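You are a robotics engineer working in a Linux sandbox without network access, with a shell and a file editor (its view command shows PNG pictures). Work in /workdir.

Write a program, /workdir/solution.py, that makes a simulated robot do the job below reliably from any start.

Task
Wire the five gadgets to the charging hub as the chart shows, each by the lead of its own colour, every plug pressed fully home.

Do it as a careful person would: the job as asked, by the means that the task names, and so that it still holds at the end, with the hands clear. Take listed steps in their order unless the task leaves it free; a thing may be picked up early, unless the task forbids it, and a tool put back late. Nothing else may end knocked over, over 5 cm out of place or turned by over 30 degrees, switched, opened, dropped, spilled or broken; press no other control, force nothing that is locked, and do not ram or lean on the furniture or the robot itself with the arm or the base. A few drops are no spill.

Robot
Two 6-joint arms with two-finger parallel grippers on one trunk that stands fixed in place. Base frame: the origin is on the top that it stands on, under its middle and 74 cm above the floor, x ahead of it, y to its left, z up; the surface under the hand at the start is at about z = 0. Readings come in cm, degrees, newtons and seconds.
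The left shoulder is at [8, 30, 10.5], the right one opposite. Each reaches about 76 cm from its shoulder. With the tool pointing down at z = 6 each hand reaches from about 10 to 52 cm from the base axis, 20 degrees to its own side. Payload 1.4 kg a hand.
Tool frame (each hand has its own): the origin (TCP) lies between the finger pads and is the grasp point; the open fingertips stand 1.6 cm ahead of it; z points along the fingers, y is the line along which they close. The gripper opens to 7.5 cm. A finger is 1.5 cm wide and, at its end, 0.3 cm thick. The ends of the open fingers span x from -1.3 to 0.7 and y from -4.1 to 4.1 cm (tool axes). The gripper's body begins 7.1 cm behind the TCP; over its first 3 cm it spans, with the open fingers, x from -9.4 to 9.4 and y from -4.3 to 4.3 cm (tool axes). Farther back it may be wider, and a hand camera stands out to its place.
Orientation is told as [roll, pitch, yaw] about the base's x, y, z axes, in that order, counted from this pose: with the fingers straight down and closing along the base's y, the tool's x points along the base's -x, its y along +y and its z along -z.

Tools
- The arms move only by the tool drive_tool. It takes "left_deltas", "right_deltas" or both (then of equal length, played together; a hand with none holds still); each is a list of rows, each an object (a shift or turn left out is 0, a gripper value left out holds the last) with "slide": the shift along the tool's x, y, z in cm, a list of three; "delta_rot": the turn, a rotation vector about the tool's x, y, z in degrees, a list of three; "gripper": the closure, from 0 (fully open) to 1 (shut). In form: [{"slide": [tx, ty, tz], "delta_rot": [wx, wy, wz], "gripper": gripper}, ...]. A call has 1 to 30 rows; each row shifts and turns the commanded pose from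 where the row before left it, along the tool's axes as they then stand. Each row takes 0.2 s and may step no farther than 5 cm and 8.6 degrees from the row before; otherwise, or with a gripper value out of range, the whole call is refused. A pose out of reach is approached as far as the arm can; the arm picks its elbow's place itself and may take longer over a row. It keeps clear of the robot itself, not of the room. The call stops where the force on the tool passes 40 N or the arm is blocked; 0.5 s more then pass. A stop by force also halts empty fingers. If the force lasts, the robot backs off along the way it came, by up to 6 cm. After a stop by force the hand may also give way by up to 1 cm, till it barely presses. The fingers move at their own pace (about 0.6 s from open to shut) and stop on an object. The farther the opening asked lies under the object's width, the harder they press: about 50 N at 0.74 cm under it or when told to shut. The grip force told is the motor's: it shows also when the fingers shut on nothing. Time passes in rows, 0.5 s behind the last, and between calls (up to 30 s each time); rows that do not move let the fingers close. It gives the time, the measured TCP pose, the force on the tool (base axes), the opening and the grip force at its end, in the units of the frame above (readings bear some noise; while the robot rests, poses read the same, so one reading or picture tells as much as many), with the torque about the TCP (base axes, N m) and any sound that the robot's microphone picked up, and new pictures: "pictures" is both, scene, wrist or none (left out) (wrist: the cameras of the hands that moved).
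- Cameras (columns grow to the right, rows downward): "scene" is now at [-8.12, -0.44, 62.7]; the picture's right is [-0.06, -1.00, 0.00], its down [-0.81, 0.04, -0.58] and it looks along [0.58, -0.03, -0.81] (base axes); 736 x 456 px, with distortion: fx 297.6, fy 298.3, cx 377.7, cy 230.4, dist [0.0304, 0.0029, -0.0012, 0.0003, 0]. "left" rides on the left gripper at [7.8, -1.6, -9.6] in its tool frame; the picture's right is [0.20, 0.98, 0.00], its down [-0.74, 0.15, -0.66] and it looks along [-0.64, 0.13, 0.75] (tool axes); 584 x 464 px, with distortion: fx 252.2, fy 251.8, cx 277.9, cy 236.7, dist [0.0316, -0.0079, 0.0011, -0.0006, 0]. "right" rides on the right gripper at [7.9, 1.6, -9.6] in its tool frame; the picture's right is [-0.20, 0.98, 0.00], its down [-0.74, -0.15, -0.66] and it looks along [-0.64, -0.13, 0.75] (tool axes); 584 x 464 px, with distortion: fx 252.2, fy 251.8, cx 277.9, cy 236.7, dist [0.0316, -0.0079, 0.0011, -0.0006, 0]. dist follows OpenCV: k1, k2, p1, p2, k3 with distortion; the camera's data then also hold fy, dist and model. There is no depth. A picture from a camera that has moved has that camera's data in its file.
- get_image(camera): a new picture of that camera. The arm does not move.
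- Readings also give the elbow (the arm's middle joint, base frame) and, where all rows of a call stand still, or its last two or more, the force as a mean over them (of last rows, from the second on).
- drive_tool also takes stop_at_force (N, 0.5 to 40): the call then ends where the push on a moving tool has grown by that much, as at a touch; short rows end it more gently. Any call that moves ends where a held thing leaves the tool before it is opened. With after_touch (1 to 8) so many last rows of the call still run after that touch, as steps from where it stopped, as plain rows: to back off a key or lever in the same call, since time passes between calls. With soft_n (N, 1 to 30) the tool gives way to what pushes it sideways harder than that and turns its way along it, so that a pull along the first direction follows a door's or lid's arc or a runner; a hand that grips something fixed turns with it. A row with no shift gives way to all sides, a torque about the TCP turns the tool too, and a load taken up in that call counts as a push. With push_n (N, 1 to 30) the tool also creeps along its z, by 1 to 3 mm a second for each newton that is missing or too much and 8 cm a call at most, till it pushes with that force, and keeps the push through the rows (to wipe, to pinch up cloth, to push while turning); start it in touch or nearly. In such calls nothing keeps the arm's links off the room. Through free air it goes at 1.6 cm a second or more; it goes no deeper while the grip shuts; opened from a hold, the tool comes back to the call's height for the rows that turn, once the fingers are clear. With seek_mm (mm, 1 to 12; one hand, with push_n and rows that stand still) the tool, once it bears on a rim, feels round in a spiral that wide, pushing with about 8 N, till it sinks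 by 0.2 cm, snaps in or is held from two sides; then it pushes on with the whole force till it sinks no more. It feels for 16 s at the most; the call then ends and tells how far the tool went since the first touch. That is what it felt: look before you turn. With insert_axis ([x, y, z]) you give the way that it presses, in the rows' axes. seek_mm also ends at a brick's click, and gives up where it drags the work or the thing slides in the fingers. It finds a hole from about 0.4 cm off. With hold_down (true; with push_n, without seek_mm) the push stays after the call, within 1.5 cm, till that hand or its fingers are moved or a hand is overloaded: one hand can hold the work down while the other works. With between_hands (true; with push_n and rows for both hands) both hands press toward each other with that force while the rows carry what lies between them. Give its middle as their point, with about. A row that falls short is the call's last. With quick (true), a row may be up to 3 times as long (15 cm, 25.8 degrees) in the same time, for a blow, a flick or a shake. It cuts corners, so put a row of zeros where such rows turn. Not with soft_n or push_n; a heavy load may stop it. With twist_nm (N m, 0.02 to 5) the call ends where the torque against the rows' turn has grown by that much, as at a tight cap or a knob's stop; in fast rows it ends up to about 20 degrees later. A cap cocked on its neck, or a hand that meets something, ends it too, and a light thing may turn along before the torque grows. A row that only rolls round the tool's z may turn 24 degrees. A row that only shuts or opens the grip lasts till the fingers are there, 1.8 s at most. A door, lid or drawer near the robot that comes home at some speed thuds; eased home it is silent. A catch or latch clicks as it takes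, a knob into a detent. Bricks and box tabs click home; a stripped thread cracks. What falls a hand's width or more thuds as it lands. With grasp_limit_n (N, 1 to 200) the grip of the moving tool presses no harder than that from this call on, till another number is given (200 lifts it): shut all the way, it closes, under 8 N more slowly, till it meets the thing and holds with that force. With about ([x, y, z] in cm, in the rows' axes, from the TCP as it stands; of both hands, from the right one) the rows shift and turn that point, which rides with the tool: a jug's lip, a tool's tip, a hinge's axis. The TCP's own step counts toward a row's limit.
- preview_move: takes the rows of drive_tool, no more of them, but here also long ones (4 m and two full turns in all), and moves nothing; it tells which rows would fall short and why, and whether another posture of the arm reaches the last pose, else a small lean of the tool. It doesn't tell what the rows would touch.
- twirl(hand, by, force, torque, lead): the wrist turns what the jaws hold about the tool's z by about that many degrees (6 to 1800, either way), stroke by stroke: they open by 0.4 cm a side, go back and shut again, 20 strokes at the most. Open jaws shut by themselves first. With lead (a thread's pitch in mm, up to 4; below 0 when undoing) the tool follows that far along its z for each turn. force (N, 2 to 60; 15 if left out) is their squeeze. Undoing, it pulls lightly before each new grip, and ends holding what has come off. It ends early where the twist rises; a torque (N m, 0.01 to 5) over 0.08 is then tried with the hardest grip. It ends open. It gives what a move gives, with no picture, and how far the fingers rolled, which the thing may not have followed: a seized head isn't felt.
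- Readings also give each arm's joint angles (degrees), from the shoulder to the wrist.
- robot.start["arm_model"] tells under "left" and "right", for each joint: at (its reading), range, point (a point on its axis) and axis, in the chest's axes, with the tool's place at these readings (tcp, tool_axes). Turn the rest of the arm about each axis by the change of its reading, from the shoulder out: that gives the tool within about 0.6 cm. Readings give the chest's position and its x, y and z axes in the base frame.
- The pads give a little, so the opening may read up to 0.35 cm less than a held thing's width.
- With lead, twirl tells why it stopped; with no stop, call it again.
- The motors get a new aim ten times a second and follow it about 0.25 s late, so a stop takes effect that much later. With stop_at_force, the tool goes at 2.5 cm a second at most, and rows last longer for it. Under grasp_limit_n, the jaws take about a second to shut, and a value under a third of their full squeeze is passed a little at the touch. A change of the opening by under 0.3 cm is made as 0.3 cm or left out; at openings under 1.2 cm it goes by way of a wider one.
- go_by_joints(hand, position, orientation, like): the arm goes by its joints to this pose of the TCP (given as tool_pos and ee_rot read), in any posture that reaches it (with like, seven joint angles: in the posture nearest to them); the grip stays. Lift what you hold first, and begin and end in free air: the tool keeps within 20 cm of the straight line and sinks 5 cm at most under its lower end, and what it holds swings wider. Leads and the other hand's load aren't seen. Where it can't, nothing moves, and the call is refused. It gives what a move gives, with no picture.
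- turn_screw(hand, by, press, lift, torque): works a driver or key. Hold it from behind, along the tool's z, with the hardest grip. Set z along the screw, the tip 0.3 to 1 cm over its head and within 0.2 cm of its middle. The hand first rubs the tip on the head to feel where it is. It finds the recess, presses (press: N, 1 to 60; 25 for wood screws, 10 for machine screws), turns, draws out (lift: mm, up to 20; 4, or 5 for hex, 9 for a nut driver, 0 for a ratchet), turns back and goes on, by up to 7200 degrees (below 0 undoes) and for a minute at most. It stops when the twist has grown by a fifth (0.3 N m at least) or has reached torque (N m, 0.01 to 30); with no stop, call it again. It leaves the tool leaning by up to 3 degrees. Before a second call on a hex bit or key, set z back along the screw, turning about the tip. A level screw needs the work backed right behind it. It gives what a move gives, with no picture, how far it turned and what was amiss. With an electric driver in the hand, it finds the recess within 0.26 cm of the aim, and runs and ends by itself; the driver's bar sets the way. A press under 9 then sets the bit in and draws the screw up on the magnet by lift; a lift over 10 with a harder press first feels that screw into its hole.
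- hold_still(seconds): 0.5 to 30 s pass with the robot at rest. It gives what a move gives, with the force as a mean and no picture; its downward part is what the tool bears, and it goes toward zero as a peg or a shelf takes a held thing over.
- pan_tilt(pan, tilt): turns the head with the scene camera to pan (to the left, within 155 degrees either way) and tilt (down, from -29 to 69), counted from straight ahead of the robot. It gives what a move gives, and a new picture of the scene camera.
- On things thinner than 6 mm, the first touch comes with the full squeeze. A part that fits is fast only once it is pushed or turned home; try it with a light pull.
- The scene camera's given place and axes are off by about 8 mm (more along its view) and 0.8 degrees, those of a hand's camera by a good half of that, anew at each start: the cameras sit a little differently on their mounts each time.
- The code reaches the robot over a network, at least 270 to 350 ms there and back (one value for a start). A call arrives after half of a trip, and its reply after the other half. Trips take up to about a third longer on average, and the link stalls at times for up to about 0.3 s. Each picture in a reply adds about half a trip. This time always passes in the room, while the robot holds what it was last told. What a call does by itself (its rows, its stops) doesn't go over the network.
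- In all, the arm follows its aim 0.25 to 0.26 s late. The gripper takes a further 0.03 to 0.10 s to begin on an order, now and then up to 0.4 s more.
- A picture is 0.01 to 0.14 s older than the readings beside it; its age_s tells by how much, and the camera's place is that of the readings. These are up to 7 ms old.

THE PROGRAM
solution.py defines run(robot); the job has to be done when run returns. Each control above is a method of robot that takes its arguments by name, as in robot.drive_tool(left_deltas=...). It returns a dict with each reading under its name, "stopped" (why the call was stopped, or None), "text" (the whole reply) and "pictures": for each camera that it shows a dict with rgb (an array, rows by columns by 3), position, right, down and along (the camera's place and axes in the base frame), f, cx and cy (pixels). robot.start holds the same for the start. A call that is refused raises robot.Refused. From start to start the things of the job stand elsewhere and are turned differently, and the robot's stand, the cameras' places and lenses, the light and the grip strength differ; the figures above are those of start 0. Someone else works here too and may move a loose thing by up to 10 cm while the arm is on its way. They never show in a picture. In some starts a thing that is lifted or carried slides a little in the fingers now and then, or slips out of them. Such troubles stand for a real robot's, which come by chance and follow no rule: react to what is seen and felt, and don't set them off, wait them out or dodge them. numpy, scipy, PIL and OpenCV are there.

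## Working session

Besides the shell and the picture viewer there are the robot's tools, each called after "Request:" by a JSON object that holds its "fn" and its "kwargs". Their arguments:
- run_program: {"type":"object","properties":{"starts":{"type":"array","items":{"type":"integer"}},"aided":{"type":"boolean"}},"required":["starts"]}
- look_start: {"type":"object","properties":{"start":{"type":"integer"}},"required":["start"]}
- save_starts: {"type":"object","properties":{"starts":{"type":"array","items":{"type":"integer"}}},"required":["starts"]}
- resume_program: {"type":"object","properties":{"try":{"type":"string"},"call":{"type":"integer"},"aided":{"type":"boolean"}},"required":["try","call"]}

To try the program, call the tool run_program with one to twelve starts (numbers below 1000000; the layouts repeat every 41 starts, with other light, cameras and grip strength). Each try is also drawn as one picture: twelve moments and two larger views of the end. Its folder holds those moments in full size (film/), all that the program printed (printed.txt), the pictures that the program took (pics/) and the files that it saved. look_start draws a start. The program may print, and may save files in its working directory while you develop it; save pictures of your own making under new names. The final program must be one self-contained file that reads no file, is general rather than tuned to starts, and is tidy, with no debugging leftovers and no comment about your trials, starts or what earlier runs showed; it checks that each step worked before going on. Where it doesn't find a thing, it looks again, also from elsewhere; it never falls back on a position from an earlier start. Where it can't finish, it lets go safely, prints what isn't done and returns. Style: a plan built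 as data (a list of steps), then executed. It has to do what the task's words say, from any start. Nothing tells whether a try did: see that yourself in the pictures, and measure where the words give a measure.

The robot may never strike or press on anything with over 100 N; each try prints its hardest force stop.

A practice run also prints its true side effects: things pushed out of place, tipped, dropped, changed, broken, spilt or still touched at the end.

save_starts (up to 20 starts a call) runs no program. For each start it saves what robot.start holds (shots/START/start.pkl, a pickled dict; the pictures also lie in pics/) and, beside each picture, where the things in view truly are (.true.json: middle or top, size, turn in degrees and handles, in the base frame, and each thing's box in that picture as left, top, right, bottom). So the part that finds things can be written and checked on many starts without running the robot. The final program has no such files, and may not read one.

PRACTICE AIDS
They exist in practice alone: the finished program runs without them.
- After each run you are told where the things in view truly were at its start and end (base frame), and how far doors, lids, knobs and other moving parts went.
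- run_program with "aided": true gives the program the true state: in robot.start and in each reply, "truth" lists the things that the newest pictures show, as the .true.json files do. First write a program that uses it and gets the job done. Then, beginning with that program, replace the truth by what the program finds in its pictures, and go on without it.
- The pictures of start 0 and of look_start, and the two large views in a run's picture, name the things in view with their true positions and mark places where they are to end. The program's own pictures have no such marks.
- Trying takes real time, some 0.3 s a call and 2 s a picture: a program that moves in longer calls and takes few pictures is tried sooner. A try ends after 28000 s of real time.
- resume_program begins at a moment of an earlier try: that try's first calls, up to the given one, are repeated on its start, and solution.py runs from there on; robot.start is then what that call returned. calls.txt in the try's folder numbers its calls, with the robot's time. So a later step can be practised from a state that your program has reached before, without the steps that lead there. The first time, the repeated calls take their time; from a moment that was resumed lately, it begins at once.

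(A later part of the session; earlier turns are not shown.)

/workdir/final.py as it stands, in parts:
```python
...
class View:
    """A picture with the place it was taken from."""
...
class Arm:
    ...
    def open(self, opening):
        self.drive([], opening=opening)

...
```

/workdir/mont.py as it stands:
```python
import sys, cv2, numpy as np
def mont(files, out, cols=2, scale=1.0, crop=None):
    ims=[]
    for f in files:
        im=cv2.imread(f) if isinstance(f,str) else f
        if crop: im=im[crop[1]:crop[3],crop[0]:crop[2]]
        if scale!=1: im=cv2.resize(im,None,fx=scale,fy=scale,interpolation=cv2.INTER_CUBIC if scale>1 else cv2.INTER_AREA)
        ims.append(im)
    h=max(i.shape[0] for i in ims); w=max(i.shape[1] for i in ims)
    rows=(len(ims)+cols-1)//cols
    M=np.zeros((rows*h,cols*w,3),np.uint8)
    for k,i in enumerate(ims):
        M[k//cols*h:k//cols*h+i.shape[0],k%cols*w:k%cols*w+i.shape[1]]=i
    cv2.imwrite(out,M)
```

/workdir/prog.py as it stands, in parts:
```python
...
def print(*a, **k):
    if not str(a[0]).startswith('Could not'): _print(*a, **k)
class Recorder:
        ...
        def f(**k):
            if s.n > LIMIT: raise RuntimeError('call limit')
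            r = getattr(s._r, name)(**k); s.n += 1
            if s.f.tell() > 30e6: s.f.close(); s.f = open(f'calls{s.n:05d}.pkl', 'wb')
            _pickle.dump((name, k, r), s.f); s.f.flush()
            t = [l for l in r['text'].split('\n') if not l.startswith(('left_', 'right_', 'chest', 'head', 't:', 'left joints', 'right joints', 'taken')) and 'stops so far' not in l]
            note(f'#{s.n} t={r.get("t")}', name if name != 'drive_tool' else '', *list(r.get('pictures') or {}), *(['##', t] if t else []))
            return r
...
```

View /workdir/v/a.png

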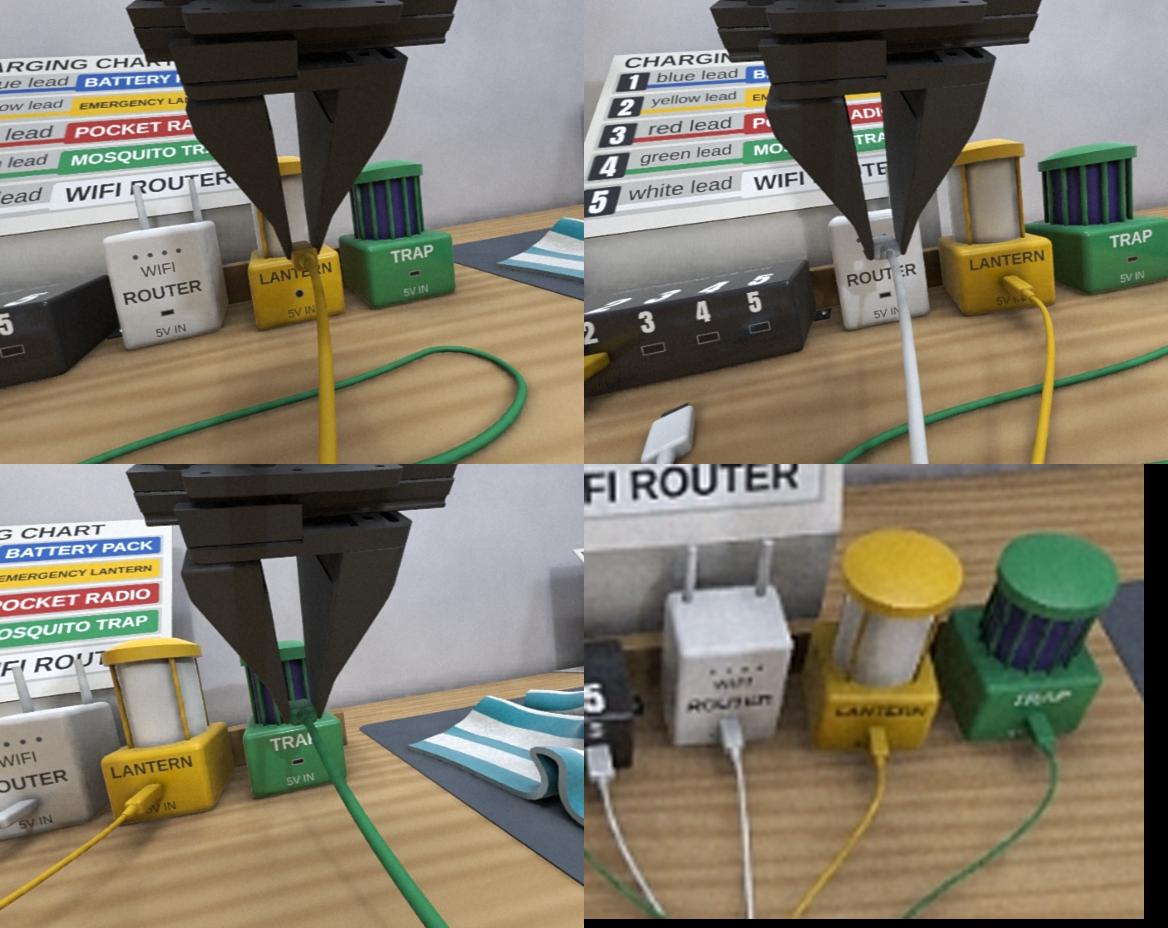

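Request:
{"fn": "run_program", "kwargs": {"starts": [393038,769785,947851,419635,683836,262953,556947,570098,805453,387994,579940,607226]}}

```text
start 393038: the program ran to its end; ended at 2487 s after 926 calls; force stops 0; side effects: none; picture: runs/060_start393038/film.png
truly, at the start (base frame, cm): red lead middle [9.9, 54.0, 0.2]; red wide plug middle [13.4, 67.1, 0.5], turned -24.0 degrees; red small plug middle [17.4, 65.3, 0.6], turned -24.0 degrees; blue lead middle [32.2, 57.3, 0.3]; blue wide plug middle [29.9, 64.1, 0.5], turned 4.0 degrees; blue small plug middle [34.3, 64.3, 0.5], turned 4.0 degrees; white lead middle [27.7, 44.3, 0.2]; white wide plug middle [27.0, 52.1, 0.5], turned 24.0 degrees; white small plug middle [31.0, 53.8, 0.5], turned 24.0 degrees; yellow lead middle [15.0, 16.1, 0.2]; yellow wide plug middle [13.2, 30.1, 0.5], turned -2.0 degrees; yellow small plug middle [17.6, 30.0, 0.6], turned -2.0 degrees; green lead middle [30.4, 24.1, 0.2]; green wide plug middle [28.5, 39.0, 0.5], turned -1.0 degrees; green small plug middle [32.9, 38.8, 0.5], turned -1.0 degrees; wifi router middle [42.0, 28.7, 7.3], turned -77.0 degrees
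truly, at the end (base frame, cm): red lead middle [38.5, 56.9, 1.2]; red wide plug middle [42.0, 44.5, 2.9], turned -90.0 degrees; red small plug middle [44.0, 74.2, 2.7], turned -88.0 degrees; blue lead middle [41.8, 71.2, 2.6]; blue wide plug middle [43.5, 76.8, 1.3], turned 93.0 degrees; blue small plug middle [41.5, 60.4, 2.8], turned 88.0 degrees; white lead middle [34.3, 36.0, 1.6]; white wide plug middle [42.0, 37.3, 2.9], turned -90.0 degrees; white small plug middle [43.5, 28.6, 2.8], turned -90.0 degrees; yellow lead middle [30.8, 32.3, 1.3]; yellow wide plug middle [42.0, 48.1, 2.9], turned -90.0 degrees; yellow small plug middle [42.0, 16.6, 2.8], turned -90.0 degrees; green lead middle [30.2, 23.3, 1.0]; green wide plug middle [42.0, 40.9, 2.8], turned -90.0 degrees; green small plug middle [41.2, 5.6, 2.8], turned -90.0 degrees
Could not plug the blue lead into the battery pack: the blue plug does not go into the battery pack.
Could not plug the blue lead into the battery pack: this is the blue plug for the hub.
Could not plug the blue lead into the battery pack: the left arm stopped: stopped in row 1 (left hand): the held thing left the tool; the commanded pose is now the measured one.
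Could not plug the blue lead into the battery pack: this is the blue plug for the hub.
Could not plug the blue lead into port 1: this is the blue plug for the gadget.
Could not plug the blue lead into the battery pack: the left arm cannot reach that far.
Could not plug the blue lead into the battery pack: the blue plug is no longer where it was.
Could not plug the blue lead into the battery pack: the blue plug is no longer where it was.
Could not plug the blue lead into port 1: the blue plug lies otherwise than it seemed.
Could not plug the blue lead into port 1: a cord lies over or against the blue plug.
Could not plug the blue lead into port 1: the fingers have not closed on the blue plug alone.
Could not plug the blue lead into port 1: the blue plug lies otherwise than it seemed.
Could not plug the blue lead into port 1: no hand can get at the blue plug for the hub.
Could not plug the blue lead into port 1: no hand can get at the blue plug for the hub.
Could not plug the blue lead into port 1: no hand can get at the blue plug for the hub.
Could not plug the blue lead into port 1: no hand can get at the blue plug for the hub.
Could not plug the blue lead into port 1: no hand can get at the blue plug for the hub.
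Could not plug the blue lead into port 1: no hand can get at the blue plug for the hub.
Could not plug the blue lead into port 1: no hand can get at the blue plug for the hub.
Could not plug the blue lead into port 1: no hand can get at the blue plug for the hub.
Not done: plug the blue lead into port 1

start 769785: the program ran to its end; ended at 1159 s after 440 calls; force stops 0; side effects: none; picture: runs/060_start769785/film.png
truly, at the start (base frame, cm): red lead middle [23.3, 24.7, 0.2]; red wide plug middle [27.6, 37.7, 0.5], turned -30.0 degrees; red small plug middle [31.4, 35.4, 0.6], turned -30.0 degrees; blue lead middle [33.7, 18.4, 0.2]; blue wide plug middle [28.2, 26.9, 0.5], turned 21.0 degrees; blue small plug middle [32.3, 28.3, 0.5], turned 21.0 degrees; white lead middle [22.3, -6.9, 0.2]; white wide plug middle [20.9, 3.2, 0.5], turned -5.0 degrees; white small plug middle [25.3, 2.7, 0.5], turned -5.0 degrees; yellow lead middle [18.7, -29.9, 0.2]; yellow wide plug middle [17.2, -15.9, 0.5], turned -3.0 degrees; yellow small plug middle [21.6, -16.1, 0.6], turned -3.0 degrees; green lead middle [30.2, -22.7, 0.2]; green wide plug middle [31.0, -7.7, 0.5], turned -12.0 degrees; green small plug middle [35.3, -8.7, 0.5], turned -12.0 degrees; pocket radio middle [41.4, 32.7, 4.3], turned -102.0 degrees
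truly, at the end (base frame, cm): red lead middle [32.6, 18.1, 2.7]; red wide plug middle [42.0, 4.5, 2.8], turned -90.0 degrees; red small plug middle [44.1, 32.5, 2.8], turned -89.0 degrees; blue lead middle [33.3, 15.2, 1.6]; blue wide plug middle [42.0, 11.7, 2.8], turned -90.0 degrees; blue small plug middle [41.5, 20.5, 2.8], turned -88.0 degrees; white lead middle [33.2, -7.9, 1.6]; white wide plug middle [42.0, -2.7, 2.9], turned -90.0 degrees; white small plug middle [43.5, -11.6, 2.8], turned -90.0 degrees; yellow lead middle [30.8, -7.5, 1.7]; yellow wide plug middle [42.0, 8.1, 2.9], turned -90.0 degrees; yellow small plug middle [42.0, -23.1, 2.8], turned -90.0 degrees; green lead middle [30.5, -17.4, 1.0]; green wide plug middle [42.0, 0.9, 2.8], turned -89.0 degrees; green small plug middle [41.2, -35.6, 2.8], turned -90.0 degrees
Could not stand the gadgets against the rail: the wifi router is no longer where it was.
All five gadgets are wired to the hub.

start 947851: the program ran to its end; ended at 1218 s after 453 calls; force stops 0; side effects: none; picture: runs/060_start947851/film.png
truly, at the start (base frame, cm): red lead middle [12.6, 56.6, 0.2]; red wide plug middle [9.1, 69.7, 0.5], turned 6.0 degrees; red small plug middle [13.5, 70.2, 0.6], turned 5.0 degrees; blue lead middle [34.4, 66.8, 0.2]; blue wide plug middle [30.6, 76.2, 0.5], turned 9.0 degrees; blue small plug middle [35.0, 76.8, 0.5], turned 9.0 degrees; white lead middle [27.9, 40.5, 0.2]; white wide plug middle [21.6, 48.3, 0.5], turned 26.0 degrees; white small plug middle [25.6, 50.2, 0.5], turned 26.0 degrees; yellow lead middle [22.1, 6.9, 0.2]; yellow wide plug middle [22.9, 20.9, 0.5], turned -12.0 degrees; yellow small plug middle [27.2, 20.0, 0.6], turned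 -12.0 degrees; green lead middle [32.8, 13.4, 0.2]; green wide plug middle [31.6, 28.1, 0.5], turned 2.0 degrees; green small plug middle [36.0, 28.2, 0.5], turned 2.0 degrees; wifi router middle [38.1, 38.3, 7.3], turned -57.0 degrees
truly, at the end (base frame, cm): red lead middle [34.9, 57.1, 2.0]; red wide plug middle [42.0, 44.5, 2.9], turned -90.0 degrees; red small plug middle [44.2, 73.9, 2.8], turned -90.0 degrees; blue lead middle [33.9, 55.2, 1.8]; blue wide plug middle [42.0, 51.7, 2.8], turned -91.0 degrees; blue small plug middle [41.5, 61.8, 2.8], turned -87.0 degrees; white lead middle [33.2, 32.4, 1.6]; white wide plug middle [42.0, 37.3, 2.9], turned -90.0 degrees; white small plug middle [43.5, 28.6, 2.8], turned -91.0 degrees; yellow lead middle [30.5, 32.8, 1.1]; yellow wide plug middle [42.0, 48.1, 2.8], turned -89.0 degrees; yellow small plug middle [41.9, 17.9, 2.8], turned -91.0 degrees; green lead middle [30.3, 22.9, 1.0]; green wide plug middle [42.0, 40.8, 2.8], turned -88.0 degrees; green small plug middle [41.2, 4.9, 2.8], turned -90.0 degrees
All five gadgets are wired to the hub.

start 419635: the program ran to its end; ended at 997 s after 383 calls; force stops 0; side effects: none; picture: runs/060_start419635/film.png
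truly, at the start (base frame, cm): red lead middle [21.7, 26.8, 0.2]; red small plug middle [23.9, 40.2, 0.6], turned 0.0 degrees; blue lead middle [30.1, 24.4, 0.2]; blue wide plug middle [29.6, 34.5, 0.5], turned -10.0 degrees; blue small plug middle [33.9, 33.6, 0.5], turned -10.0 degrees; white lead middle [24.0, -9.8, 0.2]; white wide plug middle [21.2, -0.1, 0.5], turned 4.0 degrees; white small plug middle [25.6, 0.0, 0.5], turned 4.0 degrees; yellow lead middle [15.7, -26.2, 0.2]; yellow wide plug middle [13.3, -12.3, 0.5], turned 1.0 degrees; yellow small plug middle [17.7, -12.2, 0.6], turned 1.0 degrees; green lead middle [35.9, -27.3, 0.2]; green wide plug middle [37.0, -13.8, 0.5], turned 12.0 degrees; green small plug middle [41.3, -13.0, 0.5], turned 12.0 degrees; emergency lantern middle [45.6, -22.5, 7.5], turned -85.0 degrees; pocket radio middle [45.0, 32.5, 4.3], turned -94.0 degrees
truly, at the end (base frame, cm): red lead middle [34.5, 16.0, 2.1]; red wide plug middle [42.0, 4.5, 2.8], turned -90.0 degrees; red small plug middle [44.2, 32.4, 2.8], turned -90.0 degrees; blue lead middle [33.3, 15.2, 1.7]; blue wide plug middle [42.0, 11.7, 2.9], turned -91.0 degrees; blue small plug middle [41.5, 20.6, 2.8], turned -89.0 degrees; white lead middle [33.3, -8.1, 1.7]; white wide plug middle [42.0, -2.7, 2.9], turned -90.0 degrees; white small plug middle [43.5, -12.3, 2.8], turned -90.0 degrees; yellow lead middle [30.5, -6.8, 1.4]; yellow wide plug middle [42.0, 8.1, 2.8], turned -90.0 degrees; yellow small plug middle [41.8, -22.5, 2.8], turned -91.0 degrees; green lead middle [30.6, -17.0, 1.1]; green wide plug middle [42.0, 0.9, 2.8], turned -90.0 degrees; green small plug middle [41.2, -35.9, 2.8], turned -91.0 degrees
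All five gadgets are wired to the hub.

start 683836: the program ran to its end; ended at 1133 s after 429 calls; force stops 0; side effects: none; picture: runs/060_start683836/film.png
truly, at the start (base frame, cm): red lead middle [8.3, 60.6, 0.2]; red wide plug middle [9.8, 74.1, 0.5], turned -16.0 degrees; red small plug middle [14.0, 72.9, 0.6], turned -16.0 degrees; blue lead middle [29.9, 59.3, 0.2]; blue wide plug middle [27.6, 69.1, 0.5], turned 0.0 degrees; blue small plug middle [32.0, 69.0, 0.5], turned 0.0 degrees; white lead middle [30.9, 31.4, 0.2]; white wide plug middle [31.8, 39.1, 0.5], turned 14.0 degrees; white small plug middle [36.0, 40.0, 0.5], turned 14.0 degrees; yellow lead middle [19.6, 2.5, 0.3]; yellow wide plug middle [22.7, 16.5, 0.5], turned -20.0 degrees; yellow small plug middle [26.2, 14.6, 0.6], turned -24.0 degrees; green lead middle [26.8, 14.4, 0.2]; green wide plug middle [31.8, 28.7, 0.5], turned -28.0 degrees; green small plug middle [35.6, 26.4, 0.5], turned -28.0 degrees; wifi router middle [42.6, 28.4, 7.3], turned -92.0 degrees
truly, at the end (base frame, cm): red lead middle [34.7, 56.6, 2.1]; red wide plug middle [42.0, 44.5, 2.8], turned -90.0 degrees; red small plug middle [44.2, 73.1, 2.8], turned -90.0 degrees; blue lead middle [33.6, 54.8, 1.7]; blue wide plug middle [42.0, 51.7, 2.8], turned -90.0 degrees; blue small plug middle [41.5, 60.8, 2.8], turned -89.0 degrees; white lead middle [34.0, 35.3, 1.5]; white wide plug middle [42.0, 37.3, 2.8], turned -90.0 degrees; white small plug middle [43.5, 28.4, 2.8], turned -90.0 degrees; yellow lead middle [30.6, 32.9, 1.2]; yellow wide plug middle [42.0, 48.1, 2.9], turned -90.0 degrees; yellow small plug middle [42.0, 17.9, 2.8], turned -90.0 degrees; green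 lead middle [30.5, 22.4, 0.9]; green wide plug middle [42.0, 40.8, 2.8], turned -88.0 degrees; green small plug middle [41.2, 4.1, 2.8], turned -93.0 degrees
All five gadgets are wired to the hub.

start 262953: the program ran to its end; ended at 23 s after 12 calls; force stops 0; side effects: none; picture: runs/060_start262953/film.png
truly, at the start (base frame, cm): red lead middle [26.8, 24.7, 0.2]; red wide plug middle [22.6, 36.5, 0.5], turned 29.0 degrees; red small plug middle [26.4, 38.6, 0.6], turned 29.0 degrees; blue lead middle [31.3, 13.3, 0.2]; blue wide plug middle [31.4, 23.4, 0.5], turned -13.0 degrees; blue small plug middle [35.7, 22.3, 0.5], turned -13.0 degrees; white lead middle [29.0, -11.1, 0.2]; white wide plug middle [25.3, -1.7, 0.5], turned 9.0 degrees; white small plug middle [29.7, -1.1, 0.5], turned 9.0 degrees; yellow lead middle [21.2, -26.4, 0.2]; yellow wide plug middle [15.5, -13.5, 0.5], turned 15.0 degrees; yellow small plug middle [19.7, -12.4, 0.6], turned 15.0 degrees; green lead middle [33.4, -27.2, 0.3]; green wide plug middle [30.0, -12.6, 0.6], turned 4.0 degrees; green small plug middle [34.4, -12.2, 0.5], turned 5.0 degrees; pocket radio middle [46.2, 33.4, 4.3], turned -86.0 degrees
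truly, at the end (base frame, cm): blue lead middle [31.3, 13.3, 0.2]; blue wide plug middle [31.4, 23.4, 0.5], turned -13.0 degrees; blue small plug middle [35.7, 22.3, 0.5], turned -13.0 degrees; white lead middle [29.0, -11.1, 0.2]; white small plug middle [29.7, -1.1, 0.5], turned 9.0 degrees; green lead middle [33.4, -27.2, 0.3]; green wide plug middle [30.0, -12.6, 0.6], turned 4.0 degrees; green small plug middle [34.4, -12.2, 0.5], turned 5.0 degrees
Could not read the chart: the table is not in the picture.
Could not read the chart: the table is not in the picture.
Could not read the chart: the table is not in the picture.
Could not read the chart: the table is not in the picture.
Not done: wire the gadgets

start 556947: the program ran to its end; ended at 1401 s after 548 calls; force stops 0; side effects: none; picture: runs/060_start556947/film.png
truly, at the start (base frame, cm): red lead middle [26.6, 28.3, 0.2]; red wide plug middle [28.5, 41.7, 0.5], turned -17.0 degrees; red small plug middle [32.7, 40.5, 0.6], turned -17.0 degrees; blue lead middle [35.8, 15.1, 0.2]; blue wide plug middle [31.1, 24.1, 0.5], turned 15.0 degrees; blue small plug middle [35.4, 25.1, 0.5], turned 15.0 degrees; white lead middle [28.0, 1.1, 0.2]; white wide plug middle [28.2, 11.2, 0.5], turned -13.0 degrees; white small plug middle [32.4, 10.1, 0.5], turned -13.0 degrees; yellow lead middle [22.5, -30.9, 0.4]; yellow wide plug middle [18.2, -17.5, 0.5], turned 11.0 degrees; yellow small plug middle [21.5, -17.0, 0.6], turned 9.0 degrees; green lead middle [26.2, -26.5, 0.3]; green wide plug middle [30.4, -12.2, 0.5], turned -21.0 degrees; green small plug middle [34.2, -13.9, 0.5], turned -30.0 degrees; emergency lantern middle [46.6, -23.3, 7.5], turned -88.0 degrees
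truly, at the end (base frame, cm): red lead middle [35.2, 19.6, 2.4]; red wide plug middle [42.0, 4.5, 2.8], turned -91.0 degrees; red small plug middle [44.2, 34.7, 2.8], turned -90.0 degrees; blue lead middle [33.2, 16.1, 1.5]; blue wide plug middle [42.0, 11.7, 2.8], turned -91.0 degrees; blue small plug middle [41.5, 21.4, 2.8], turned -90.0 degrees; white lead middle [33.3, -8.2, 1.5]; white wide plug middle [42.0, -2.7, 2.8], turned -89.0 degrees; white small plug middle [43.5, -12.4, 2.8], turned -91.0 degrees; yellow lead middle [30.8, -7.6, 1.3]; yellow wide plug middle [42.0, 8.1, 2.8], turned -89.0 degrees; yellow small plug middle [41.9, -23.3, 2.8], turned -89.0 degrees; green lead middle [30.4, -17.4, 0.9]; green wide plug middle [42.0, 0.9, 2.8], turned -89.0 degrees; green small plug middle [41.1, -35.7, 2.8], turned -98.0 degrees
Could not plug the yellow lead into the emergency lantern: no hand can get at the yellow plug for the gadget.
Could not plug the yellow lead into the emergency lantern: no hand can get at the yellow plug for the gadget.
Could not plug the yellow lead into the emergency lantern: no hand can get at the yellow plug for the gadget.
Could not plug the yellow lead into the emergency lantern: no hand can get at the yellow plug for the gadget.
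Could not plug the yellow lead into port 2: the yellow plug lies otherwise than it seemed.
Could not plug the yellow lead into port 2: a cord lies over or against the yellow plug.
Could not plug the yellow lead into port 2: the yellow plug lies otherwise than it seemed.
Could not plug the yellow lead into the emergency lantern: a cord lies over or against the yellow plug.
All five gadgets are wired to the hub.

start 570098: the program ran to its end; ended at 1079 s after 407 calls; force stops 0; side effects: none; picture: runs/060_start570098/film.png
truly, at the start (base frame, cm): red lead middle [27.7, 28.4, 0.6]; red wide plug middle [31.3, 41.3, 0.5], turned -24.0 degrees; red small plug middle [35.3, 39.5, 0.6], turned -24.0 degrees; blue lead middle [27.2, 19.2, 0.2]; blue wide plug middle [22.9, 28.4, 0.5], turned 13.0 degrees; blue small plug middle [27.2, 29.2, 0.5], turned 13.0 degrees; white lead middle [24.6, -0.5, 0.2]; white wide plug middle [20.0, 8.5, 0.5], turned 15.0 degrees; white small plug middle [24.3, 9.5, 0.5], turned 15.0 degrees; yellow lead middle [20.2, -29.2, 0.2]; yellow wide plug middle [14.8, -16.3, 0.5], turned 14.0 degrees; yellow small plug middle [19.0, -15.2, 0.6], turned 14.0 degrees; green lead middle [29.1, -12.2, 0.2]; green wide plug middle [33.0, 2.4, 0.5], turned -23.0 degrees; green small plug middle [37.0, 0.5, 0.5], turned -23.0 degrees; battery pack middle [40.6, 20.9, 6.9], turned -66.0 degrees
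truly, at the end (base frame, cm): red lead middle [36.6, 18.9, 1.8]; red wide plug middle [42.0, 4.5, 2.8], turned -91.0 degrees; red small plug middle [44.2, 33.5, 2.8], turned -89.0 degrees; blue lead middle [33.0, 16.5, 1.6]; blue wide plug middle [42.0, 11.7, 2.8], turned -90.0 degrees; blue small plug middle [41.5, 20.8, 2.8], turned -89.0 degrees; white lead middle [33.3, -8.0, 1.5]; white wide plug middle [42.0, -2.7, 2.8], turned -90.0 degrees; white small plug middle [43.5, -11.8, 2.8], turned -90.0 degrees; yellow lead middle [31.0, -8.0, 1.2]; yellow wide plug middle [42.0, 8.1, 2.8], turned -90.0 degrees; yellow small plug middle [42.0, -23.9, 2.8], turned -91.0 degrees; green lead middle [30.5, -17.4, 1.0]; green wide plug middle [42.0, 0.9, 2.8], turned -90.0 degrees; green small plug middle [41.2, -35.6, 2.8], turned -92.0 degrees
All five gadgets are wired to the hub.

start 805453: the program ran to its end; ended at 1562 s after 609 calls; force stops 0; side effects: none; picture: runs/060_start805453/film.png
truly, at the start (base frame, cm): red lead middle [26.0, 13.5, 0.2]; red wide plug middle [21.4, 25.3, 0.5], turned 29.0 degrees; red small plug middle [25.2, 27.4, 0.6], turned 29.0 degrees; blue lead middle [36.2, 23.8, 0.2]; blue wide plug middle [31.6, 32.5, 0.5], turned 22.0 degrees; blue small plug middle [35.8, 34.0, 0.5], turned 22.0 degrees; white lead middle [32.5, 0.3, 0.4]; white wide plug middle [34.1, 4.7, 0.5], turned 27.0 degrees; white small plug middle [38.1, 6.5, 0.5], turned 27.0 degrees; yellow lead middle [20.8, -18.3, 0.2]; yellow wide plug middle [11.0, -8.2, 0.5], turned 35.0 degrees; yellow small plug middle [14.6, -5.6, 0.6], turned 35.0 degrees; green lead middle [34.2, -17.3, 0.2]; green wide plug middle [31.8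, -3.2, 0.5], turned 15.0 degrees; green small plug middle [36.1, -2.2, 0.5], turned 15.0 degrees; pocket radio middle [46.1, 33.3, 4.3], turned -68.0 degrees
truly, at the end (base frame, cm): red lead middle [34.7, 18.9, 1.5]; red wide plug middle [42.0, 4.5, 2.7], turned -91.0 degrees; red small plug middle [44.2, 32.4, 2.8], turned -90.0 degrees; blue lead middle [33.2, 15.8, 1.4]; blue wide plug middle [42.0, 11.7, 2.8], turned -91.0 degrees; blue small plug middle [41.5, 20.8, 2.8], turned -89.0 degrees; white lead middle [34.1, -4.8, 1.6]; white wide plug middle [42.0, -2.7, 2.8], turned -89.0 degrees; white small plug middle [43.5, -11.7, 2.8], turned -88.0 degrees; yellow lead middle [30.8, -7.9, 1.3]; yellow wide plug middle [42.0, 8.1, 2.8], turned -90.0 degrees; yellow small plug middle [42.0, -23.3, 2.8], turned -90.0 degrees; green lead middle [30.4, -16.6, 1.2]; green wide plug middle [42.0, 0.9, 2.8], turned -88.0 degrees; green small plug middle [41.2, -35.2, 2.8], turned -91.0 degrees
All five gadgets are wired to the hub.

start 387994: the program ran to its end; ended at 1197 s after 458 calls; force stops 0; side effects: none; picture: runs/060_start387994/film.png
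truly, at the start (base frame, cm): red lead middle [23.0, 41.7, 0.3]; red wide plug middle [21.2, 54.8, 0.5], turned 7.0 degrees; red small plug middle [25.5, 55.3, 0.6], turned 7.0 degrees; blue lead middle [20.8, 38.8, 0.2]; blue wide plug middle [18.3, 48.6, 0.5], turned 2.0 degrees; blue small plug middle [22.7, 48.6, 0.5], turned 2.0 degrees; white lead middle [23.5, 14.4, 0.2]; white wide plug middle [25.1, 24.3, 0.5], turned -22.0 degrees; white small plug middle [29.2, 22.6, 0.5], turned -22.0 degrees; yellow lead middle [10.7, -4.1, 0.2]; yellow wide plug middle [11.8, 9.9, 0.5], turned -14.0 degrees; yellow small plug middle [16.1, 8.9, 0.6], turned -14.0 degrees; green lead middle [32.0, -2.3, 0.2]; green wide plug middle [35.7, 12.2, 0.5], turned -23.0 degrees; green small plug middle [39.7, 10.4, 0.5], turned -23.0 degrees; battery pack middle [43.2, 40.2, 6.9], turned -73.0 degrees
truly, at the end (base frame, cm): red lead middle [35.7, 37.0, 1.9]; red wide plug middle [42.0, 24.5, 2.9], turned -90.0 degrees; red small plug middle [44.2, 54.4, 2.8], turned -89.0 degrees; blue lead middle [33.3, 35.0, 1.8]; blue wide plug middle [42.0, 31.7, 2.9], turned -90.0 degrees; blue small plug middle [41.5, 40.5, 2.8], turned -88.0 degrees; white lead middle [33.3, 11.9, 1.6]; white wide plug middle [42.0, 17.3, 2.9], turned -90.0 degrees; white small plug middle [43.5, 7.8, 2.8], turned -91.0 degrees; yellow lead middle [30.6, 13.0, 1.3]; yellow wide plug middle [42.0, 28.1, 2.9], turned -90.0 degrees; yellow small plug middle [42.0, -2.1, 2.8], turned -90.0 degrees; green lead middle [30.6, 2.5, 1.0]; green wide plug middle [42.0, 20.8, 2.8], turned -89.0 degrees; green small plug middle [41.2, -15.8, 2.8], turned -90.0 degrees
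Could not plug the white lead into port 5: the left arm cannot reach that far.
All five gadgets are wired to the hub.

start 579940: the program ran to its end; ended at 1120 s after 441 calls; force stops 0; side effects: none; picture: runs/060_start579940/film.png
truly, at the start (base frame, cm): red lead middle [25.9, 26.8, 0.4]; red small plug middle [25.3, 40.2, 0.6], turned 13.0 degrees; blue lead middle [23.9, 21.0, 0.2]; blue wide plug middle [23.0, 31.0, 0.5], turned -7.0 degrees; blue small plug middle [27.4, 30.4, 0.5], turned -8.0 degrees; white lead middle [33.7, -9.2, 0.5]; white wide plug middle [34.1, -2.2, 0.5], turned 24.0 degrees; white small plug middle [38.2, -0.6, 0.5], turned 24.0 degrees; yellow lead middle [23.6, -30.8, 0.2]; yellow wide plug middle [19.4, -17.3, 0.5], turned 8.0 degrees; yellow small plug middle [23.8, -16.7, 0.6], turned 8.0 degrees; green lead middle [32.7, -29.1, 0.2]; green wide plug middle [29.2, -14.4, 0.5], turned 5.0 degrees; green small plug middle [33.6, -14.2, 0.5], turned 5.0 degrees; pocket radio middle [43.2, 33.6, 4.3], turned -70.0 degrees; battery pack middle [43.3, 20.3, 6.9], turned -101.0 degrees
truly, at the end (base frame, cm): red lead middle [34.0, 18.4, 2.4]; red wide plug middle [42.0, 4.5, 2.8], turned -91.0 degrees; red small plug middle [44.2, 33.0, 2.8], turned -90.0 degrees; blue lead middle [33.1, 16.0, 2.1]; blue wide plug middle [42.0, 11.7, 2.8], turned -91.0 degrees; blue small plug middle [41.5, 20.8, 2.8], turned -88.0 degrees; white lead middle [34.5, -4.2, 1.3]; white wide plug middle [42.0, -2.7, 2.9], turned -90.0 degrees; white small plug middle [43.5, -11.8, 2.8], turned -90.0 degrees; yellow lead middle [30.7, -7.4, 1.4]; yellow wide plug middle [42.0, 8.1, 2.9], turned -90.0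 degrees; yellow small plug middle [42.0, -22.9, 2.8], turned -92.0 degrees; green lead middle [30.3, -16.8, 1.0]; green wide plug middle [42.0, 0.9, 2.8], turned -90.0 degrees; green small plug middle [41.2, -34.6, 2.8], turned -91.0 degrees
All five gadgets are wired to the hub.

start 607226: the program ran to its end; ended at 1105 s after 426 calls; force stops 0; side effects: none; picture: runs/060_start607226/film.png
truly, at the start (base frame, cm): red lead middle [13.1, 16.8, 0.2]; red wide plug middle [16.7, 29.9, 0.5], turned -24.0 degrees; red small plug middle [20.7, 28.1, 0.6], turned -24.0 degrees; blue lead middle [30.7, 6.5, 0.2]; blue wide plug middle [28.2, 16.3, 0.5], turned 2.0 degrees; blue small plug middle [32.6, 16.3, 0.5], turned 2.0 degrees; white lead middle [32.2, -19.4, 0.4]; white wide plug middle [32.8, -13.8, 0.5], turned 30.0 degrees; white small plug middle [36.7, -11.8, 0.5], turned 30.0 degrees; yellow lead middle [14.3, -29.6, 0.2]; yellow wide plug middle [12.1, -15.7, 0.5], turned 0.0 degrees; yellow small plug middle [16.5, -15.7, 0.6], turned 0.0 degrees; green lead middle [34.2, -39.3, 0.2]; green wide plug middle [30.6, -24.7, 0.5], turned 6.0 degrees; green small plug middle [34.9, -24.4, 0.5], turned 6.0 degrees; wifi router middle [45.6, -22.7, 7.3], turned -103.0 degrees
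truly, at the end (base frame, cm): red lead middle [34.2, 9.9, 2.1]; red wide plug middle [42.0, -5.5, 2.8], turned -91.0 degrees; red small plug middle [44.2, 24.3, 2.8], turned -90.0 degrees; blue lead middle [33.3, 5.2, 1.7]; blue wide plug middle [42.0, 1.7, 2.8], turned -90.0 degrees; blue small plug middle [41.5, 10.5, 2.8], turned -89.0 degrees; white lead middle [33.9, -16.2, 1.6]; white wide plug middle [42.0, -12.7, 2.8], turned -90.0 degrees; white small plug middle [43.5, -22.8, 2.8], turned -90.0 degrees; yellow lead middle [31.1, -18.2, 1.3]; yellow wide plug middle [42.0, -1.9, 2.8], turned -90.0 degrees; yellow small plug middle [41.9, -34.4, 2.8], turned -91.0 degrees; green lead middle [30.4, -27.0, 1.2]; green wide plug middle [42.0, -9.1, 2.8], turned -90.0 degrees; green small plug middle [41.2, -45.3, 2.8], turned -91.0 degrees
All five gadgets are wired to the hub.
```

```bash
cd /workdir && ls runs/060_start262953/pics && python3 - <<'E'
import cv2,glob,numpy as np
from mont import mont
fs=sorted(glob.glob('runs/060_start262953/pics/*.png'))
mont(fs[:6],'v/a.png',3,0.7)
E
cat runs/060_start262953/pics/001_scene.json | head -c 900
```

```text
000_left.json
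000_left.png
000_right.json
000_right.png
000_scene.json
000_scene.png
009_scene.json
009_scene.png
010_scene.json
010_scene.png
011_scene.json
011_scene.png
012_scene.json
012_scene.png
013_scene.json
013_scene.png
014_scene.json
014_scene.pngcat: runs/060_start262953/pics/001_scene.json: No such file or directory
```

View /workdir/v/a.png

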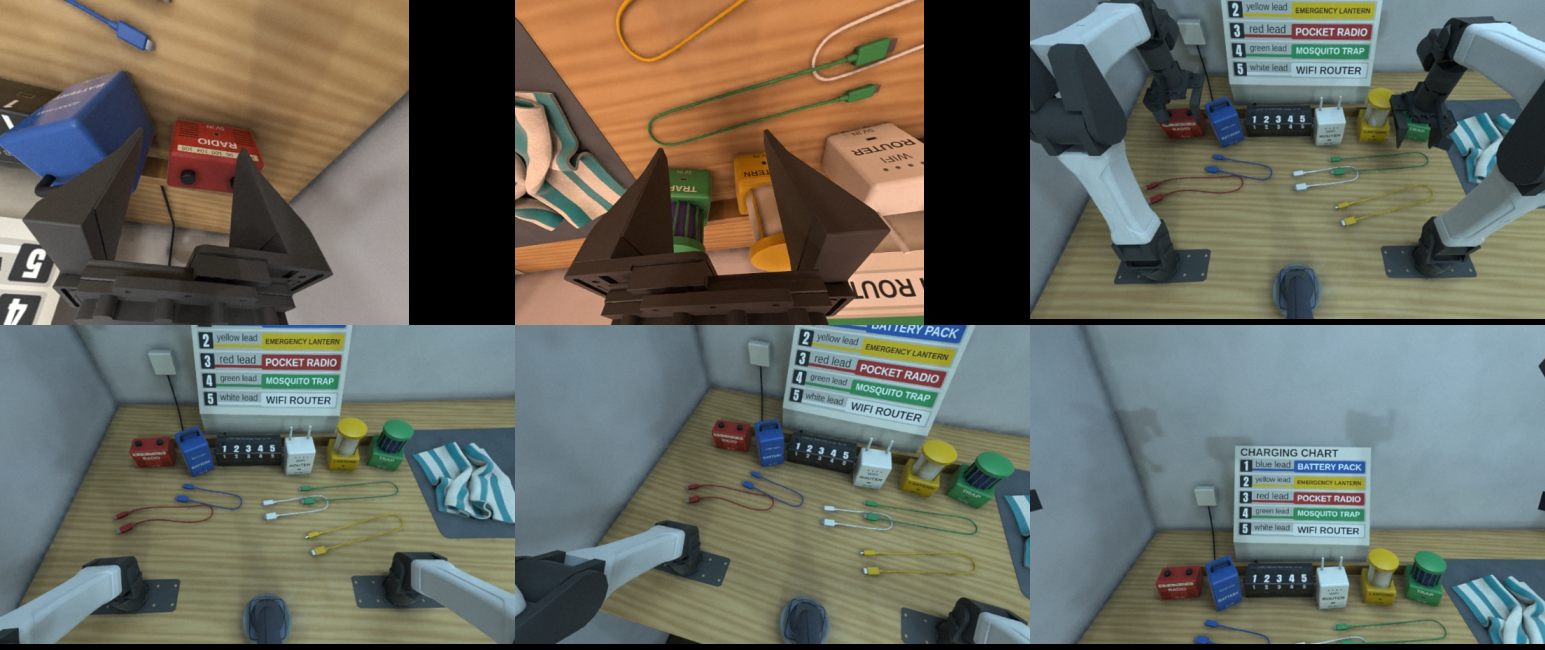

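```bash
cd /workdir && cat runs/060_start262953/pics/010_scene.json | tr -d ' \n' | head -c 900; echo; cat ds.py | head -40; ls shots | wc -l
```

```text
{"position":[-8.45,2.01,62.61],"right":[0.2573,-0.9663,0.0],"down":[-0.7913,-0.2107,-0.5739],"along":[0.5546,0.1477,-0.8189],"f":359.5,"cx":377.7,"cy":230.4,"fy":360.4,"dist":[0.0304,0.0029,-0.0012,0.0003,0],"model":"radial","age_s":0.046}
import pickle,glob,numpy as np
def logs(pat='runs/010_start*'):
    return {int(r.split('start')[1]):r for r in sorted(glob.glob(pat))}
def load(r): return pickle.load(open(r+'/log.pkl','rb'))
def alltruth(L):
    T={}
    for l in L:
        for t in l['r'].get('truth',[]): T[t['name']]=t
    return T
def scenes(L): return [l['r']['pictures']['scene'] for l in L[1:] if 'scene' in l['r'].get('pictures',{})]
def calls(r):
    out=[]
    for p in sorted(glob.glob(r+'/calls*.pkl')):
        with open(p,'rb') as f:
            while True:
                try: out.append(pickle.load(f))
                except EOFError: break
    return out
41
```

```bash
cd /workdir && cat > t_cast.py <<'E'
from dbg import *
import json
def load(f):
    p=json.load(open(f[:-4]+'.json')); p['rgb']=cv2.imread(f)[...,::-1]; return View(p)
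def mode(rgb):
    t=rgb.reshape(-1,3).astype(np.float32); t=t[(t[:,0]>55)&(t[:,0]<245)]
    g,b=t[:,1]/t[:,0],t[:,2]/np.maximum(t[:,1],1)
    k=(abs(g-0.8)<0.3)&(b>0.45)&(b<0.86)
    H,xe,ye=np.histogram2d(g[k],b[k],(np.arange(0.5,1.1,0.01),np.arange(0.45,0.86,0.01)))
    i,j=np.unravel_index(cv2.GaussianBlur(H,(0,0),1.5).argmax(),H.shape); return xe[i],ye[j]
if __name__=='__main__':
  seen={}
  for r in sorted(glob.glob('runs/*'))+sorted(glob.glob('shots/*')):
    s=re.findall(r'\d+',r)[-1]
    fs=glob.glob(r+'/pics/000_scene.png')
    if s in seen or not fs: continue
    seen[s]=mode(cv2.imread(fs[0])[230:,:,::-1])
  A=np.array(list(seen.values())); print(len(A)); 
  print('g/r',np.percentile(A[:,0],[0,1,5,25,50,75,95,99,100])); print('b/g',np.percentile(A[:,1],[0,1,5,25,50,75,95,99,100])); print('b/r',np.percentile(A.prod(1),[0,1,5,25,50,75,95,99,100]))
  print(np.log(A).std(0),np.corrcoef(np.log(A).T)[0,1])
  print(sorted((round(float(v[0]),2),round(float(v[1]),2),k) for k,v in seen.items())[-8:]); print(sorted((round(float(v[0]),2),round(float(v[1]),2),k) for k,v in seen.items())[:8])
E
python3 t_cast.py
```

```text
161
g/r [0.73 0.74 0.74 0.78 0.8  0.82 0.84 0.87 0.99]
b/g [0.62 0.63 0.65 0.68 0.7  0.72 0.75 0.76 0.77]
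b/r [0.45 0.46 0.49 0.54 0.56 0.59 0.62 0.65 0.75]
[0.04 0.04] 0.7248482506244648
[(0.84, 0.77, '397'), (0.85, 0.7, '370'), (0.85, 0.73, '289'), (0.85, 0.74, '345'), (0.85, 0.75, '369'), (0.86, 0.74, '378'), (0.88, 0.75, '237'), (0.99, 0.76, '262953')]
[(0.73, 0.62, '430'), (0.73, 0.68, '182'), (0.74, 0.62, '9'), (0.74, 0.63, '10529'), (0.74, 0.66, '16'), (0.74, 0.66, '404199'), (0.74, 0.66, '448'), (0.74, 0.66, '579940')]
```

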